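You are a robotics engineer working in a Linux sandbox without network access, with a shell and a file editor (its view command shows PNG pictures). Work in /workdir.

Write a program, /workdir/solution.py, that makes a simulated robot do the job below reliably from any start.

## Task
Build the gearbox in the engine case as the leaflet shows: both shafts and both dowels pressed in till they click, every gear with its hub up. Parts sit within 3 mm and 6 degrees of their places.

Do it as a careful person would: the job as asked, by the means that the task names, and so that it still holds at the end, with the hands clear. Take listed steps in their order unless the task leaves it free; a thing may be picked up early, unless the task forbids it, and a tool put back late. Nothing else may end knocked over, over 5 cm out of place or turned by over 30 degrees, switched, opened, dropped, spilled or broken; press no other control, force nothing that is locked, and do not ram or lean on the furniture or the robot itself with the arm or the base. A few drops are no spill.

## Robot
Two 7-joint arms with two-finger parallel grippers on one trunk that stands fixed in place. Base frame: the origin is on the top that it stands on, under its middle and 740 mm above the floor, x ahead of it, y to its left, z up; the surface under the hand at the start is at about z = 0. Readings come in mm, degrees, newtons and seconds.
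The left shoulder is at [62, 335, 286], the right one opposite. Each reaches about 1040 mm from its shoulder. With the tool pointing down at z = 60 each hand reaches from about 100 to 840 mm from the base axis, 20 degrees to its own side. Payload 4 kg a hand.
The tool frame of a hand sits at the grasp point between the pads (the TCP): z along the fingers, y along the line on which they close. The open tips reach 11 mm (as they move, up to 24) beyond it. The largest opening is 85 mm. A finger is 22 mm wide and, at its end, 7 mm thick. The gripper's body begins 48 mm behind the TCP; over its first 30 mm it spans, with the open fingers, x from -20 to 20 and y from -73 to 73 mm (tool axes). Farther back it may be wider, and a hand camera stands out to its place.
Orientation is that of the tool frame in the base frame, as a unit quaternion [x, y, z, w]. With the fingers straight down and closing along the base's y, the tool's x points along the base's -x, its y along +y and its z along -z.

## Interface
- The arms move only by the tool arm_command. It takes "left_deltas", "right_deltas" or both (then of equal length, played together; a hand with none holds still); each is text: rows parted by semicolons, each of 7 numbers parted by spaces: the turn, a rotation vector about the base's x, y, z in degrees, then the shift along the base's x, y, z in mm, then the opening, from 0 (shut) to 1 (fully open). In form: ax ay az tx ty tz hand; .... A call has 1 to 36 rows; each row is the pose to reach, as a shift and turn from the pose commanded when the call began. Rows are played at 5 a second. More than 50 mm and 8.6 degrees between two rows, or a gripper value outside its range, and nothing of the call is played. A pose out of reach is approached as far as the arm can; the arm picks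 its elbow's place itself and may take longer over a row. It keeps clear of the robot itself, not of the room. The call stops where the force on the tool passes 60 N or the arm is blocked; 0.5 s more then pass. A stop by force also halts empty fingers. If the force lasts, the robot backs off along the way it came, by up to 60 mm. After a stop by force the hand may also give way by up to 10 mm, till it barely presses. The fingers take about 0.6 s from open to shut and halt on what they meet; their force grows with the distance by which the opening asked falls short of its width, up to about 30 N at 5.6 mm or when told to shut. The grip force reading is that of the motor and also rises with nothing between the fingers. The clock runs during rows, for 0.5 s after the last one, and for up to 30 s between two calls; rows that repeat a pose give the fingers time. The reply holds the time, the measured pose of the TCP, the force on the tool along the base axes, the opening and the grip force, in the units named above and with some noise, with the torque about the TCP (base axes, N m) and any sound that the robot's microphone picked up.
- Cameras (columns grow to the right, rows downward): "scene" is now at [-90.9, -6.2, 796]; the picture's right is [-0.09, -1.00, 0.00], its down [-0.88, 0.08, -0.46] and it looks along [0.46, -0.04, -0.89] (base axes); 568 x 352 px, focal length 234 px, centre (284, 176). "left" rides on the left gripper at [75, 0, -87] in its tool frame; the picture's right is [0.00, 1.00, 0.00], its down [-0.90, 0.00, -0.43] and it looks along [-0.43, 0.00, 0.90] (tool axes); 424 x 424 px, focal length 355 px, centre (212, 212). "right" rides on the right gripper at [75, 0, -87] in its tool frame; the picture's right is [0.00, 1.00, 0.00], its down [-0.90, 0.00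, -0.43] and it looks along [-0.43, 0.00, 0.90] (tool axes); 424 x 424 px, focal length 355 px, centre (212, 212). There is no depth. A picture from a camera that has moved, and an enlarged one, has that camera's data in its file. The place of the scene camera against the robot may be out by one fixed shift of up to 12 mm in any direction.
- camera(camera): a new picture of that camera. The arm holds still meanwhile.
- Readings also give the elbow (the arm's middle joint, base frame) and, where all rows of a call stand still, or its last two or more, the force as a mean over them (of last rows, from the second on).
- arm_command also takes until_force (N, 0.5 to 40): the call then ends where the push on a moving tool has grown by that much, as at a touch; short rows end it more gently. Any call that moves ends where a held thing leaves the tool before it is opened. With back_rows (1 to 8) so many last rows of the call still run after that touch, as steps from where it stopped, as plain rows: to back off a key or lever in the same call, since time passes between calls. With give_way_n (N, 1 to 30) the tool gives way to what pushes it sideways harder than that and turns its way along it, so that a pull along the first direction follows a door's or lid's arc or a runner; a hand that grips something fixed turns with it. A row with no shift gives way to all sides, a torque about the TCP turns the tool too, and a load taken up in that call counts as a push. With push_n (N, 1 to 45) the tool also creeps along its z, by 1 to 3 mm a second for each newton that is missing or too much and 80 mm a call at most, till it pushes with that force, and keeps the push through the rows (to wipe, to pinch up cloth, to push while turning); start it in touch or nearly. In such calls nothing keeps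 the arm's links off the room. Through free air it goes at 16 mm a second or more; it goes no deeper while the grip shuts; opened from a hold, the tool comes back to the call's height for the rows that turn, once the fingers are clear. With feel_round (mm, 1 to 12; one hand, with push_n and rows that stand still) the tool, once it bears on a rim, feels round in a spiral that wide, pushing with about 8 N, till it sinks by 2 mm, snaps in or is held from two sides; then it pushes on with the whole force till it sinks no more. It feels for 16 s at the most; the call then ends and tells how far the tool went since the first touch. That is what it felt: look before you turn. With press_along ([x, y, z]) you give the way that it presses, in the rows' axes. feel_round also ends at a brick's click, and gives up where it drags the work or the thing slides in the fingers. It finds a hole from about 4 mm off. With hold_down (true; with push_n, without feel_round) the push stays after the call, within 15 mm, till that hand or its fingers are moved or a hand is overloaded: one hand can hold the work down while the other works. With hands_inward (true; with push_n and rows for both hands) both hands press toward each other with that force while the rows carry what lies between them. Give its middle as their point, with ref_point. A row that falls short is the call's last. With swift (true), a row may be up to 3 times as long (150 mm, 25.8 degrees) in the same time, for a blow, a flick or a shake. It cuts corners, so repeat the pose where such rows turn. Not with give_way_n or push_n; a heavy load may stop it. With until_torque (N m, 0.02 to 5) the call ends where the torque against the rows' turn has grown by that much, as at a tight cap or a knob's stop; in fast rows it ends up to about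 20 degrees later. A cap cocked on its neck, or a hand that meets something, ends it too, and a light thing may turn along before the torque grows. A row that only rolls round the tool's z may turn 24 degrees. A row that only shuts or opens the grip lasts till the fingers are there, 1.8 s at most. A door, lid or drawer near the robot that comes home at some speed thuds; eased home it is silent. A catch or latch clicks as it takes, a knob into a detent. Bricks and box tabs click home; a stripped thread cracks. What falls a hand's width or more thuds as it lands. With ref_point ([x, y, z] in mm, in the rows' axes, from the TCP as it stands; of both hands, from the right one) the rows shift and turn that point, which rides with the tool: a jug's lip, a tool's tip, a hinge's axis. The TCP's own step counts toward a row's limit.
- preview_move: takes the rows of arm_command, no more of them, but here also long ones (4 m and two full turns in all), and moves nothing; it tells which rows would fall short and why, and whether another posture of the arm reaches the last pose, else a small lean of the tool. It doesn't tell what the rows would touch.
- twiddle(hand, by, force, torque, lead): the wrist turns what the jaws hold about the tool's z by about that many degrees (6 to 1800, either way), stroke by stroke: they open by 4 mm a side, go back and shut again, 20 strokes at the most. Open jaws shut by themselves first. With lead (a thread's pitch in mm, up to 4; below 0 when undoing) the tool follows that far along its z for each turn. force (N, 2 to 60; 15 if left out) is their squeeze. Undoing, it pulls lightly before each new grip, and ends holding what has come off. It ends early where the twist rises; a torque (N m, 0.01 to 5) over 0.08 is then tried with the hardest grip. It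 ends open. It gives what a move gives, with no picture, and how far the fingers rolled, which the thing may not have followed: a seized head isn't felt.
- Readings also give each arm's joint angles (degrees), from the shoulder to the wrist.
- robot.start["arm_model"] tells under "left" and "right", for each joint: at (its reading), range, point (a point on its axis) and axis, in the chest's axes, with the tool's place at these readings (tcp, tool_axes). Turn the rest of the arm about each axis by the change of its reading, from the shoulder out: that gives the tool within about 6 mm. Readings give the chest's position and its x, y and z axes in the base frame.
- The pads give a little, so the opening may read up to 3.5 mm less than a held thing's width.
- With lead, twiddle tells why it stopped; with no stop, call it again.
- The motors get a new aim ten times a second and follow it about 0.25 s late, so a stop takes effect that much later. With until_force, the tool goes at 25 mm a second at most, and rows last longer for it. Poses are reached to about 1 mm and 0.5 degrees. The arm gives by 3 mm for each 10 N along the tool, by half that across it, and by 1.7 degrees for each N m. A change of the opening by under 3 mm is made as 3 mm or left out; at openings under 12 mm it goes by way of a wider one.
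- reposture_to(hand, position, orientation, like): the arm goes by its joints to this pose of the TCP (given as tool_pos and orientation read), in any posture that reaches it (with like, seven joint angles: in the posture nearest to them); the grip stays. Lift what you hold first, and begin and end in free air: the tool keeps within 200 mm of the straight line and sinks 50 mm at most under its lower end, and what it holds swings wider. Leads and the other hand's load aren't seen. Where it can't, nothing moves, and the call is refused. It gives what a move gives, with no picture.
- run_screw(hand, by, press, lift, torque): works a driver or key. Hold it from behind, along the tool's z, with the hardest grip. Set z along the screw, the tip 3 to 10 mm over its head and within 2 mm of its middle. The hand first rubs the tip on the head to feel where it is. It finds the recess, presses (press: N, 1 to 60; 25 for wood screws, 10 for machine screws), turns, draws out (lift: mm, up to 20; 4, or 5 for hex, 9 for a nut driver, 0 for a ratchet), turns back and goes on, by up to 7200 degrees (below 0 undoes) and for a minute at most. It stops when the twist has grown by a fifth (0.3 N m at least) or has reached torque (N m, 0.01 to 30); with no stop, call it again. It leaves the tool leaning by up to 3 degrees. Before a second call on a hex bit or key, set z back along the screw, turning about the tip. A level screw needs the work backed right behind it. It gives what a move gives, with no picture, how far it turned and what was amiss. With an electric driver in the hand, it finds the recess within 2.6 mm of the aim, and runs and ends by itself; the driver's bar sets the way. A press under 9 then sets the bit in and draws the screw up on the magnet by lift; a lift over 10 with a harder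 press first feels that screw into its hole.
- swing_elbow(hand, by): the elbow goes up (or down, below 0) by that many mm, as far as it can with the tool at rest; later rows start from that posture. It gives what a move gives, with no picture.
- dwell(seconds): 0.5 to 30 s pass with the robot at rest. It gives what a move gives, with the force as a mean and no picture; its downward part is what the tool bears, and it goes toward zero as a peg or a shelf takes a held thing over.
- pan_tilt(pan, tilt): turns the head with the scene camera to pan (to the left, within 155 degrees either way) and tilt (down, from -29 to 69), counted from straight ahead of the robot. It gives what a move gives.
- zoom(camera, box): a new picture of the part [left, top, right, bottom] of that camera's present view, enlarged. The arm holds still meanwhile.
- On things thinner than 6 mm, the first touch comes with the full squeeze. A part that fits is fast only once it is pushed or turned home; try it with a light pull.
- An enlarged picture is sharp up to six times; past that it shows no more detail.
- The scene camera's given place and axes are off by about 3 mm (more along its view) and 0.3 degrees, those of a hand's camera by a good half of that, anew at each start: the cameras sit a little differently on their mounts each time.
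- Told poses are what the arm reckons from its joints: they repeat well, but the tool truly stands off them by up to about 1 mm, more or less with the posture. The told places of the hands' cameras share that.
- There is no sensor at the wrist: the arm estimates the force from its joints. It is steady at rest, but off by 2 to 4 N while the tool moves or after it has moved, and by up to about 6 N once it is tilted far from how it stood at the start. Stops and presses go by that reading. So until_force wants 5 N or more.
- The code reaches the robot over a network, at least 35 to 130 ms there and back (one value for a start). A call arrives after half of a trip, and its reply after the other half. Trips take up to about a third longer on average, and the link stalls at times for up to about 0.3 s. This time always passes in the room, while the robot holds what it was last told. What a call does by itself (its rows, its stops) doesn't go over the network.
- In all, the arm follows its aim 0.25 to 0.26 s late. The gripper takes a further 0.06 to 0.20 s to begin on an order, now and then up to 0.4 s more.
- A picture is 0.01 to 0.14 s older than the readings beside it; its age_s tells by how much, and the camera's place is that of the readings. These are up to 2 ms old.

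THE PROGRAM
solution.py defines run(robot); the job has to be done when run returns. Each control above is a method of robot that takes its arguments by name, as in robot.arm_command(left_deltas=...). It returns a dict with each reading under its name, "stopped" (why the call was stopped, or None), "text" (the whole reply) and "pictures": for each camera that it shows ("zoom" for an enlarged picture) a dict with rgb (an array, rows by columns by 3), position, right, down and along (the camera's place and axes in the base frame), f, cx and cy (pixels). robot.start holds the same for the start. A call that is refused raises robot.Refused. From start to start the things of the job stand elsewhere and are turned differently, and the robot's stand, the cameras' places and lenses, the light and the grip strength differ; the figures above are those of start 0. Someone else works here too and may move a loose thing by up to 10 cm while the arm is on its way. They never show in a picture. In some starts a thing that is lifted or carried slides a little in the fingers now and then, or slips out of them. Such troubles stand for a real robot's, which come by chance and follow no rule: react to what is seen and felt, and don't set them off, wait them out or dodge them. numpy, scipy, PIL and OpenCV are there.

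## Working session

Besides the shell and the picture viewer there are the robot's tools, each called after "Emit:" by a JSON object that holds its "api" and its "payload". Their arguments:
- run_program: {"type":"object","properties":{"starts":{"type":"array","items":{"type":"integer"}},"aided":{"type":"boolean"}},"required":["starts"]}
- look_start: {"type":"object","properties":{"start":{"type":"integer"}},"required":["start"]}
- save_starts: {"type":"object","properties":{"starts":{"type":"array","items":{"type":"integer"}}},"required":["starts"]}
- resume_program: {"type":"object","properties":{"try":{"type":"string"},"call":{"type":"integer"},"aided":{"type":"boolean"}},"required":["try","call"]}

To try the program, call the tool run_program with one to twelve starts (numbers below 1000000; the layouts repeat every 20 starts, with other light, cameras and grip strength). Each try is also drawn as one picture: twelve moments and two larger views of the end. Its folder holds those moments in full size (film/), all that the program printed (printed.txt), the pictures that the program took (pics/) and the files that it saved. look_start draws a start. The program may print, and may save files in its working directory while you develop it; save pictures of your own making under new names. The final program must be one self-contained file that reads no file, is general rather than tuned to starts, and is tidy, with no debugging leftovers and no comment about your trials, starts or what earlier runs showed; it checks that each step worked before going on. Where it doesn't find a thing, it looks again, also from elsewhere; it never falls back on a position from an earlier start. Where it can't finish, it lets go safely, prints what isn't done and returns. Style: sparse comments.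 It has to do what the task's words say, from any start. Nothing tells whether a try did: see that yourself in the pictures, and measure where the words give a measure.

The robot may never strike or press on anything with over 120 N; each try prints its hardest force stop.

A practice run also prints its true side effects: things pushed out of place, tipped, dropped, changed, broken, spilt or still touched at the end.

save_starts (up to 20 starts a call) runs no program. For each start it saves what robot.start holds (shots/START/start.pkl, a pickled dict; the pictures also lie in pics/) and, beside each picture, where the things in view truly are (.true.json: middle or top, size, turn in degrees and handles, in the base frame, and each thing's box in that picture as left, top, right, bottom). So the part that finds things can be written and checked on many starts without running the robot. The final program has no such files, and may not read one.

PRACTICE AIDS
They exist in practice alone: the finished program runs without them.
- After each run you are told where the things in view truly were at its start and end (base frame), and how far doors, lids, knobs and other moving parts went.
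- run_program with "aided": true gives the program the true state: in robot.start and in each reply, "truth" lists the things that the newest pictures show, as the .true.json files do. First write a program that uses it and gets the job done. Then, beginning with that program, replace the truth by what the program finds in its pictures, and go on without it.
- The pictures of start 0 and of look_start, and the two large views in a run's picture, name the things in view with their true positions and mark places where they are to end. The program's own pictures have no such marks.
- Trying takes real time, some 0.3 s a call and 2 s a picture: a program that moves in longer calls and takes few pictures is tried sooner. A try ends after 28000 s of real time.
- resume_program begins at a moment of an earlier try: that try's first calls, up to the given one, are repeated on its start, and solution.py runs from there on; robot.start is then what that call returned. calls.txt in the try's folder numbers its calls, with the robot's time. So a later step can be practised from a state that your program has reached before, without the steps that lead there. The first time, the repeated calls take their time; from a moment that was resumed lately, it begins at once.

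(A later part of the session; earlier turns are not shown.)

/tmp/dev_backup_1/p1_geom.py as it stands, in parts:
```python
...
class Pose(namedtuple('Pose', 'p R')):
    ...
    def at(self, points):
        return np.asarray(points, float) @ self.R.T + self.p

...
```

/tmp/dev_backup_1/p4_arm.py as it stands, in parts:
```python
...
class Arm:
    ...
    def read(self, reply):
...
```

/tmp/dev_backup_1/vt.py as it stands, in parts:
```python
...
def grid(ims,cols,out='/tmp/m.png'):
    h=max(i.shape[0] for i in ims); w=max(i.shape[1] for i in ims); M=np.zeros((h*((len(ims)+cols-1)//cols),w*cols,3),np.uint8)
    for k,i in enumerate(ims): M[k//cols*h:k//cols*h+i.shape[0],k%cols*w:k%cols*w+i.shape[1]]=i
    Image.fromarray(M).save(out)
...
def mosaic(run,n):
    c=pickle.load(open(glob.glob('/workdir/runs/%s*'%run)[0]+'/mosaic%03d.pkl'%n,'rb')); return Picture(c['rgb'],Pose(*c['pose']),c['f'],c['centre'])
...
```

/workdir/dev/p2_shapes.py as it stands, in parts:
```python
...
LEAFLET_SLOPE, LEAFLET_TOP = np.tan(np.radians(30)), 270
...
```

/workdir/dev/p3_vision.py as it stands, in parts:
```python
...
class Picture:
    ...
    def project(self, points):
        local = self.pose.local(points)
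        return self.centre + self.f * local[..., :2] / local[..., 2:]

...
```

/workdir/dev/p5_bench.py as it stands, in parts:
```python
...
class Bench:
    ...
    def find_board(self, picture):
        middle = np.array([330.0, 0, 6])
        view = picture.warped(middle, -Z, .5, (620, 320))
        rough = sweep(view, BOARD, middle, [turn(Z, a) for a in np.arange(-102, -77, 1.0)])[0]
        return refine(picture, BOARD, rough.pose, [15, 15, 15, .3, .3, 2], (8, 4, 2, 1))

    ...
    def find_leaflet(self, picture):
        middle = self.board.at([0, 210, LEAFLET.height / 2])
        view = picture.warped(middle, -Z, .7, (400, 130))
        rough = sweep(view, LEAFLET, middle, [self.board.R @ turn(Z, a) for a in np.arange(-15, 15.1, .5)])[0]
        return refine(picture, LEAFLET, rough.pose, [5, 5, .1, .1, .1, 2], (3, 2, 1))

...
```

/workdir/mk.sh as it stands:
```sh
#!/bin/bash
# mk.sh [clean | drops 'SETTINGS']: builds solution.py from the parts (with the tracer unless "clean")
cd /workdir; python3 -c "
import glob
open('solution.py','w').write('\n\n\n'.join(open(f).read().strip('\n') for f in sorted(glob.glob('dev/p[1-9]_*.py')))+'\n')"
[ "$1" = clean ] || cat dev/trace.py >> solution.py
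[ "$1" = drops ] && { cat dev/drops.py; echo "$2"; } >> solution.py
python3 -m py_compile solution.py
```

```bash
cd /workdir; ./mk.sh clean; cat dev/p2_shapes.py; python3 -m pyflakes solution.py 2>&1 | head
```

```text
# ---------------------------------------------------------------- shapes
# A contour is an array of rows: a point on an edge, then the direction of that edge.

def ring(radius, z, centre=(0, 0), count=48, facing=None, least=0):
    out = heading(np.arange(count) * 360 / count)
    if facing is not None:
        out = out[out @ facing > least]
    return np.hstack([out * radius + [*centre, z], np.cross(Z, out)])


def strokes(corners, spacing):
    rows = []
    for a, b in zip(corners[:-1], corners[1:]):
        a, b = np.array(a, float), np.array(b, float)
        count = int(np.linalg.norm(b - a) / spacing) + 1
        rows += [np.r_[a + (b - a) * (k + .5) / count, unit(b - a)] for k in range(count)]
    return np.array(rows)


def uprights(feet, levels):
    return np.array([[*foot[:2], z, *Z] for foot in feet for z in levels]).reshape(-1, 6)


def sides(radius, low, high, eye, spacing=1.0):
    """The two lines along which a cylinder round the z axis stands out when seen from the eye."""
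    away = np.degrees(np.arccos(min(radius / max(np.hypot(*eye[:2]), 1e-6), 1)))
    feet = radius * heading(bearing(eye) + np.array([-away, away]))
    return uprights(feet, np.arange(low + spacing / 2, high, spacing))


def cylinder(radius, *levels, centre=(0, 0), count=24):
    return np.vstack([ring(radius, z, centre, count)[:, :3] for z in levels])


def block(x, y, z, spacing=1e4):
    """Points on the faces of a box; by default just its corners."""
    grid = np.stack(np.meshgrid(*(np.linspace(a, b, int((b - a) / spacing) + 2) for a, b in (x, y, z))), -1)
    face = np.ones(grid.shape[:3], bool)
    face[1:-1, 1:-1, 1:-1] = False
    return grid[face]


def tilts(step, most, least=0):
    rings = [(t, round(360 * np.sin(np.radians(t)) / step)) for t in np.arange(least, most + 1, step)]
    return [turn(heading(d), t) for t, count in rings for d in np.linspace(0, 360, max(count, 1), endpoint=False)]


def lying(step, span):
    return [turn(Z, a) @ turn(Y, 90) for a in range(0, span, step)]


class Shape:
    """Lengths are in mm. A part's origin is the middle of its foot and its z axis runs up through it."""
    spins = (0,)
    two_way = False
    least_seen = .6
    level_bias = 1.05

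    def sketch(self, eye):
        return self.contour(eye)

    def trust(self, eye):
        return 1.0

    def pieces(self):
        return [self.hull]

    def waists(self):
        """Where along its axis a lying part can be pinched, and how wide it is there."""
        return [(self.height / 2, self.width)]

    def middle(self, pose):
        return pose.at(Z * self.height / 2)


class Gear(Shape):
    height, face, hub_width, module = 16.0, 10.0, 24.8, 1.75
    grip_level = 1.0

    def __init__(self, teeth):
        pitch = teeth * self.module / 2
        self.radius, self.width = pitch + 1.75, 2 * pitch - .6
        self.spins = np.arange(10) * 36 / teeth
        flank = [(-2.1, .33), (.05, .25), (1.75, .10)]
        tooth = strokes([(pitch + r) * heading(s * w * 360 / teeth) for s in (-1, 1) for r, w in flank[::-s]], 1.3)
        self.teeth = np.vstack([(tooth.reshape(-1, 3) @ turn(Z, k * 360 / teeth).T).reshape(-1, 6)
                                for k in range(teeth)])
        self.band = ring(pitch, 0, count=144)
        self.band[:, 3:] = unit(self.band[:, :3])
        crests = (np.arange(teeth)[:, None] + [-.1, .1]).ravel() * 360 / teeth
        self.ridges = uprights(self.radius * heading(crests), np.linspace(1.5, 8.5, 6))
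        self.flutes = uprights(pitch * heading(np.arange(0, 360, 5)), np.linspace(2, 8, 4))
        self.hub = np.vstack([ring(9.05, self.height, count=72), ring(12, self.height, count=4 * teeth)])
        self.bore = ring(8.9, 0, count=120)
        self.hull = np.vstack([cylinder(pitch, 0, self.face), cylinder(12.4, self.height), cylinder(6, 0, count=4)])

    def pieces(self):
        return [cylinder(self.radius, 0, self.face), cylinder(self.hub_width / 2, 0, self.height)]

    def outline(self, rim, side, eye):
        def in_front(rows, least):
            return rows[unit(rows[:, :2]) @ unit(eye[:2]) > least]

        def passing(rows, level):
            """How far from the axis the lines of sight to the rows cross a level."""
            share = (level - rows[:, 2:3]) / (eye[2] - rows[:, 2:3] + 1e-6)
            return np.hypot(*(rows[:, :2] + (eye[:2] - rows[:, :2]) * share.clip(0, 1)).T)

        top = rim + [0, 0, self.face, 0, 0, 0]
        openness = abs(unit(eye - Z * self.face / 2)[2])
        hub = np.vstack([self.hub, sides(12.4, self.face, self.height, eye, .25)]) if openness < .7 else self.hub
        if eye[2] < 0:
            face, far = np.vstack([rim, self.bore, hub[passing(hub, self.face) > self.radius]]), top
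        else:
            face, far = np.vstack([top[passing(top, self.height) > 12.6], hub]), rim
        if openness > .7:
            return face
        return np.vstack([face, in_front(far, .2), in_front(side, .15)])

    def contour(self, eye):
        return self.outline(self.teeth, self.ridges, eye)

    def sketch(self, eye):
        return self.outline(self.band, self.flutes, eye)

    def trust(self, eye):
        """Seen from its flat side a gear has no edge that the hub side lacks."""
        return .85 if unit(eye)[2] < -.7 else 1.0

    def attitudes(self):
        return [tilts(9, 45), tilts(12, 78, 54), tilts(10, 90, 90), tilts(12, 138, 102), tilts(10, 180, 150)]


class Tube(Shape):
    two_way = True

    def __init__(self, radius, bore, height, chamfer, grip_level):
        self.radius, self.bore, self.height, self.chamfer = radius, bore, height, chamfer
        self.width, self.grip_level = 2 * radius, grip_level
        self.hull = cylinder(radius, 0, height)

    def contour(self, eye):
        r, h, c = self.radius, self.height, self.chamfer
        near, far = (h, 0) if eye[2] > h / 2 else (0, h)
        toward = eye * [1, 1, 0]
        steep = abs(eye[2] - h / 2) / np.linalg.norm(eye - h / 2 * Z)
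        rows = [sides(r, c, h - c, eye, .7)[:None if steep < .9 else 0]]
        if steep > .25:
            rows += [ring(self.bore, near), ring(r - c, near)]
        else:
            rows += [ring(r - c, near, facing=toward)]
        if steep < .97:
            inset = min(c * (1 - steep) * 1.5, c)
            rows += [ring(r - inset, far + np.sign(near - far) * (c - inset), facing=toward)]
        return np.vstack(rows)

    def attitudes(self):
        if self.height > self.width:
            return [tilts(9, 0), lying(10, 180), tilts(12, 78, 18)]
        return [tilts(9, 45), lying(10, 180), tilts(12, 78, 54)]


class Dowel(Tube):
    level_bias = 1.25

    def sheen(self, eye):
        """The streaks of light that run along the polished side."""
        feet = self.radius * heading(bearing(eye) + np.arange(-50, 51, 20))
        return uprights(feet, np.linspace(3, self.height - 3, 7))

    def sketch(self, eye):
        broadside = abs(unit(eye - Z * self.height / 2)[2]) < .4
        return np.vstack([self.contour(eye)] + [self.sheen(eye)] * int(broadside))


class Shaft(Shape):
    height, width = 110.0, 16.4
    grip_level = 44.0

    def __init__(self, radius, journal, collar, step, widest):
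        self.radius, self.journal, self.collar, self.step, self.widest = radius, journal, collar, step, widest
        self.hull = np.vstack(self.pieces())

    def pieces(self):
        return [cylinder(6, 0, self.height), cylinder(self.radius, 16, self.step),
                cylinder(self.widest, 14, self.collar)]

    def waists(self):
        body = [(level, self.width) for level in np.linspace(self.collar + 13, self.step - 13, 3)]
        return [(1, 2 * self.journal), *body, (self.step + 13, 12)]

    def above(self, level):
        return np.vstack([cylinder(6.5, level, self.height), cylinder(8.7, level, max(level, self.step))])

    def contour(self, eye):
        toward = unit(eye * [1, 1, 0] + 1e-6)
        if unit(eye - Z * self.height / 2)[2] < .65:
            return self.side_view(eye, toward)
        rows = [sides(self.radius, self.collar + 5, self.step - 2, eye, 1.5),
                sides(6, self.step + 6, self.height - 2, eye),
                ring(10, self.collar, facing=toward), ring(self.radius, self.collar, facing=toward),
                ring(6.5, self.step, facing=toward)]
        return np.vstack(rows + [ring(4.5, self.height)] * int(eye[2] > self.height))

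    def side_view(self, eye, toward):
        sections = [(self.journal, 2, 12), (self.widest, 16, min(self.collar, 26)), (10, 27, self.collar),
                    (self.radius, self.collar + 2, self.step - 3), (6, self.step + 2, self.height - 2)]
        edges = [(self.journal - 1.3, 0, eye[2] < 0), (10, 13.5, False), (10, self.collar, False),
                 (4.5, self.height, eye[2] > self.height)]
        arcs = [ring(radius, z, facing=-toward if open_end else toward, least=.4) for radius, z, open_end in edges]
        return np.vstack([sides(*section, eye) for section in sections] + arcs)

    def attitudes(self):
        return [tilts(9, 0), lying(4, 360), *(tilts(4, tilt, tilt) for tilt in (30, 45, 60, 75, 105, 120))]


class Outline(Shape):
    def __init__(self, *rows, least_seen=.25):
        self.rows, self.least_seen = np.vstack(rows), least_seen
        self.height = self.rows[:, 2].max()

    def contour(self, eye):
        return self.rows


# The case: origin under the main bearing, x toward the counter bearing.
CASE_FLOOR, DECK, BOSS_TOP, FLANGE = 5.0, 18.5, 24.6, 26.0
CRANK_BEARING, MAIN_BEARING, COUNTER_BEARING = (-73.7, 0), (0, 0), (41.7, 0)
BOSSES = (-108.2, -34.2), (74.6, 42.4)
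LUGS = (-73.7, 61.5), (-1.6, 60.2), (90.5, -6), (66.6, -61.2), (-11.6, -71), (-73.6, -63), (-133.9, 11.6)
CASE_MIDDLE = -20, 0, DECK
CASE_WALL = np.array([(-132, 0), (-128, 23), (-115, 42), (-96, 54), (-74, 58), (67, 56), (83, 50), (89, 34), (89, -36),
                      (83, -52), (67, -58), (-12, -68), (-74, -60), (-96, -55), (-115, -43), (-128, -23), (-132, 0)])
CASE = Outline(*(ring(r, DECK, MAIN_BEARING) for r in (6.4, 8.8, 12.4, 17.7)),
               *(ring(r, DECK, COUNTER_BEARING) for r in (7.9, 10.3, 13.9, 19.2)),
               *(ring(r, DECK - 1.3, CRANK_BEARING, 64) for r in (11.2, 15.1, 22.3, 26.1, 31.3)),
               *(ring(r, BOSS_TOP, boss) for boss in BOSSES for r in (5.4, 9.8)),
               *(ring(7.2, FLANGE, lug, 32) for lug in LUGS), least_seen=.09)
CASE_POSTS = [cylinder(31.5, CASE_FLOOR, DECK, centre=CRANK_BEARING),
              *(cylinder(19, CASE_FLOOR, DECK, centre=place) for place in (MAIN_BEARING, COUNTER_BEARING)),
              *(cylinder(10, CASE_FLOOR, BOSS_TOP, centre=boss) for boss in BOSSES)]
CASE_RIBS = [np.vstack([cylinder(1.8, 13, centre=CRANK_BEARING + r * heading(a)[:2]) for r in (31, 54)])
             for a in range(60, 301, 60)]
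CASE_HULL = np.vstack([cylinder(8, 0, FLANGE, centre=corner, count=8) for corner in (*LUGS, *CASE_WALL)])

# The parts board, with its mat and the rack for the shafts: origin on the table under its middle.
BOARD_BLOCK = block((-350, 350), (-130, 130), (0, 12))
MAT_BLOCK = block((-130, 130), (-114, 66), (12, 14))
RACK_BLOCK = block((161, 279), (70, 110), (12, 30))
RACK_FLOOR = 16.0
RACK_HOLES = (190, 90, RACK_FLOOR), (250, 90, RACK_FLOOR)
BOARD = Outline(strokes([(-350, -130, 12), (350, -130, 12), (350, 130, 12), (-350, 130, 12), (-350, -130, 12)], 3))

# The leaflet leans back from its foot line, the x axis.
LEAFLET_SLOPE, LEAFLET_TOP = np.tan(np.radians(30)), 270
LEAFLET_SHEET = np.array([(x, z * LEAFLET_SLOPE - 2, z)
                          for x in range(-216, 217, 24) for z in range(0, LEAFLET_TOP + 1, 15)])
LEAFLET = Outline(strokes([(-210, 30, 52), (-210, 0, 0), (210, 0, 0), (210, 30, 52)], 3))

# The edges of the open fingers' pads as a hand camera sees them, in the tool frame.
PADS = Outline(*(strokes(np.array(edge) * [1, side, 1], .6) for side in (-1, 1) for edge in (
    [(10.55, 44.45, -25), (10.55, 44.45, 7.7)], [(10.55, 49.6, -25), (10.55, 49.6, 7.7)],
    [(10.55, 45, 8.2), (10.55, 49, 8.2)], [(10.55, 45, -25.85), (10.55, 49, -25.85)],
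    [(-5, 42.6, 10.9), (5, 42.6, 10.9)])))

MAIN_SHAFT, COUNTERSHAFT = Shaft(8.2, 5.8, 32, 79, 12), Shaft(8.4, 7.4, 16, 94, 10)
SILVER = [Gear(teeth) for teeth in (35, 30, 26, 22)]
BLACK = [Gear(teeth) for teeth in (17, 21, 25)]
BUSH = Tube(11.9, 8.55, 11.0, .3, grip_level=1.0)
DOWEL = Dowel(5.0, 3.2, 22.0, .9, grip_level=14.0)

# The leaflet's steps: each part, its seat in the case and the height of its foot there.
STEPS = [('black main shaft', MAIN_SHAFT, MAIN_BEARING, 6), ('silver countershaft', COUNTERSHAFT, COUNTER_BEARING, 6),
         ('largest silver gear', SILVER[0], COUNTER_BEARING, 22),
         ('large silver gear', SILVER[1], COUNTER_BEARING, 38), ('small black gear', BLACK[0], MAIN_BEARING, 38),
         ('small silver gear', SILVER[2], COUNTER_BEARING, 54), ('middle black gear', BLACK[1], MAIN_BEARING, 54),
         ('smallest silver gear', SILVER[3], COUNTER_BEARING, 70), ('large black gear', BLACK[2], MAIN_BEARING, 70),
         ('bronze bush', BUSH, COUNTER_BEARING, 86),
         ('first dowel', DOWEL, BOSSES[0], 16), ('second dowel', DOWEL, BOSSES[1], 16)]
SHAFT_TOP = 116.0
python3.13: No module named pyflakes
```

```bash
cd /workdir; ls shots shots/3 shots/3/pics; ls runs/039_start142 runs/039_start142/pics | head -40
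```

```text
shots:
0
1
10
100
101
102
103
104
105
106
107
108
109
11
12
13
14
15
16
17
18
19
2
3
4
5
6
7
8
9

shots/3:
pics
start.pkl

shots/3/pics:
000_left.json
000_left.png
000_left.true.json
000_right.json
000_right.png
000_right.true.json
000_scene.json
000_scene.png
000_scene.true.json
runs/039_start142:
calls.txt
film
film.png
fits.pkl
log.txt
mosaic019.pkl
o024_find_case.jpg
o026_examine.jpg
o029_take.jpg
o035_find_case.jpg
o036_check_hold.jpg
o044_examine.jpg
o047_take.jpg
o054_find_case.jpg
o055_check_hold.jpg
o064_examine.jpg
o067_take.jpg
o074_find_case.jpg
o075_check_hold.jpg
o080_seen_seated.jpg
o087_examine.jpg
o090_take.jpg
o098_find_case.jpg
o099_check_hold.jpg
o104_seen_seated.jpg
o108_examine.jpg
o111_take.jpg
o117_find_case.jpg
o118_check_hold.jpg
o123_seen_seated.jpg
o127_examine.jpg
o130_take.jpg
o137_find_case.jpg
o138_check_hold.jpg
o143_seen_seated.jpg
o146_examine.jpg
o149_take.jpg
o156_find_case.jpg
o157_check_hold.jpg
```

```bash
cd /workdir; cat > /tmp/l1.py <<'E'
exec(open('/workdir/dev/vt.py').read())
import os
ims={}
for run in sorted(os.listdir('/workdir/runs')):
    if run[:3] not in ('038','039'): continue
    n=int(run.split('start')[1])%20
    if n in ims: continue
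    f=sorted(glob.glob('/workdir/runs/%s/mosaic*.pkl'%run))[0]
    p=mosaic(run,int(f[-7:-4])); b=Bench(); bo=b.find_board(p).pose; b.board=Pose(bo.p*[1,1,0],bo.R); L=b.find_leaflet(p).pose
    u,z=np.meshgrid(np.linspace(-215,215,400),np.linspace(200,0,214))
    px=p.project(L.at(np.stack([u,z*LEAFLET_SLOPE,z],-1))).astype(np.float32)
    ims[n]=cv2.remap(p.rgb.astype(np.uint8),px[...,0],px[...,1],cv2.INTER_AREA)
print(len(ims)); grid([ims[k] for k in sorted(ims)],4)
E
python3 /tmp/l1.py
```

```text
20
```

View /tmp/m.png

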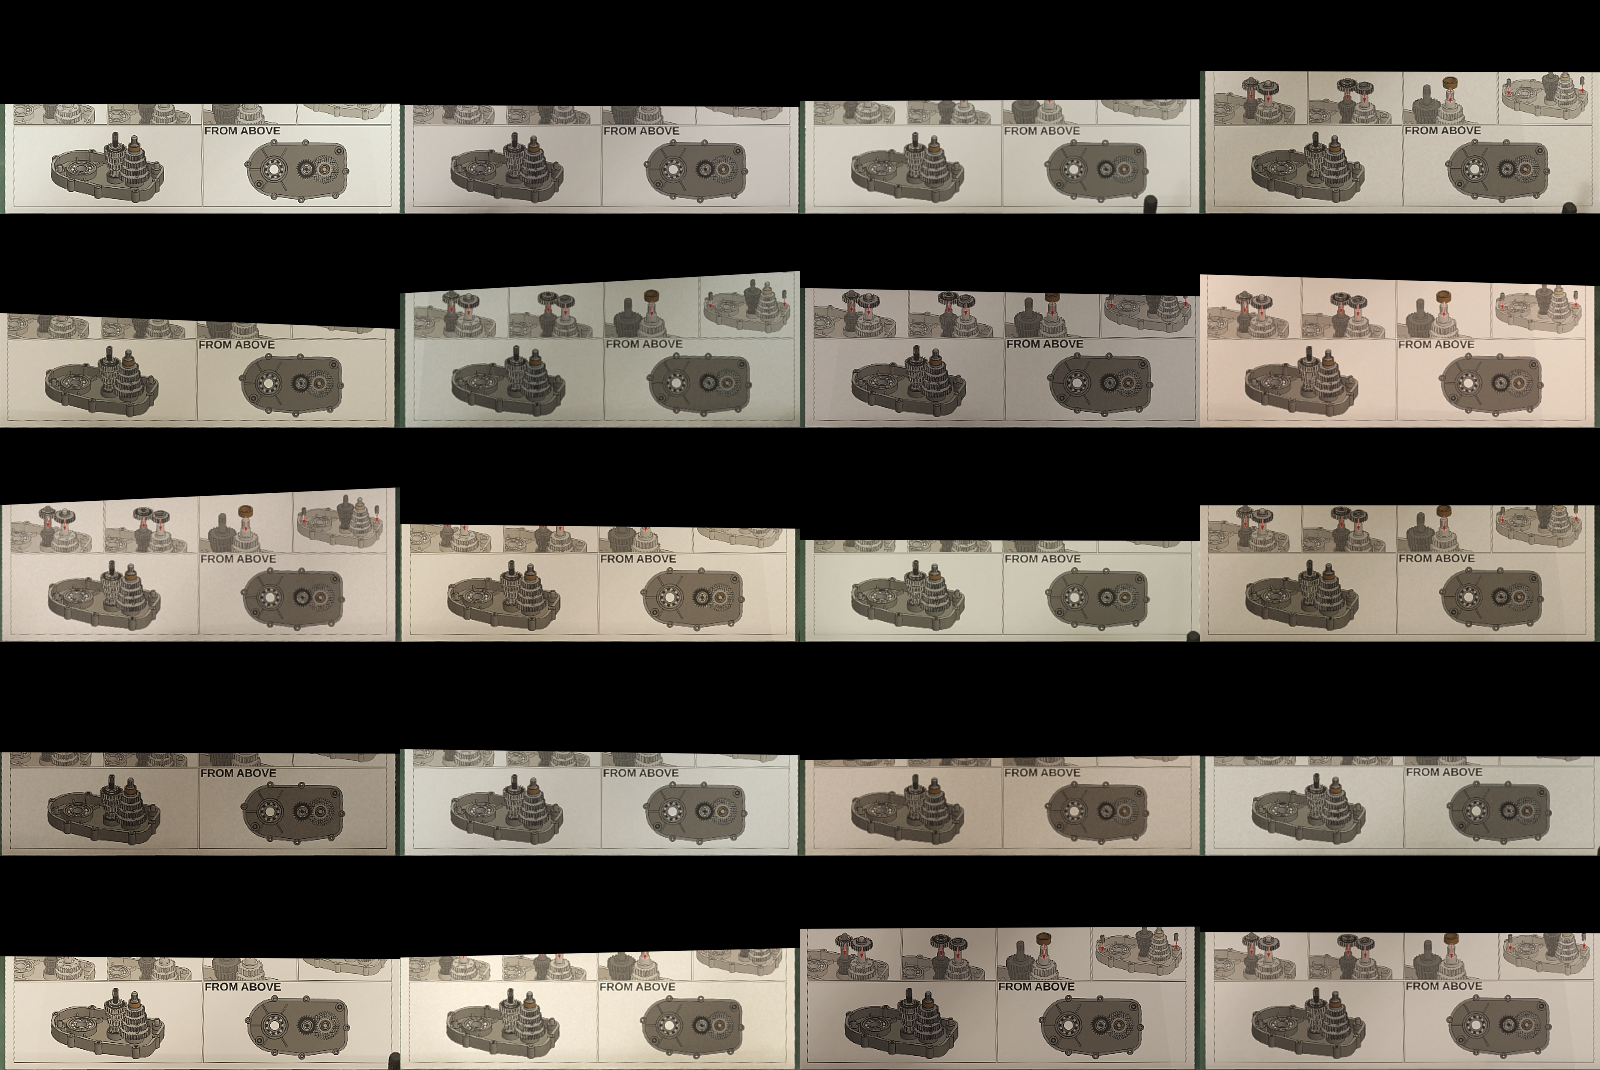

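```bash
cd /workdir; ./mk.sh clean; cp -r dev /tmp/dev_backup_2; grep -c truth solution.py; wc -l solution.py
```

```text
0
1889 solution.py
```

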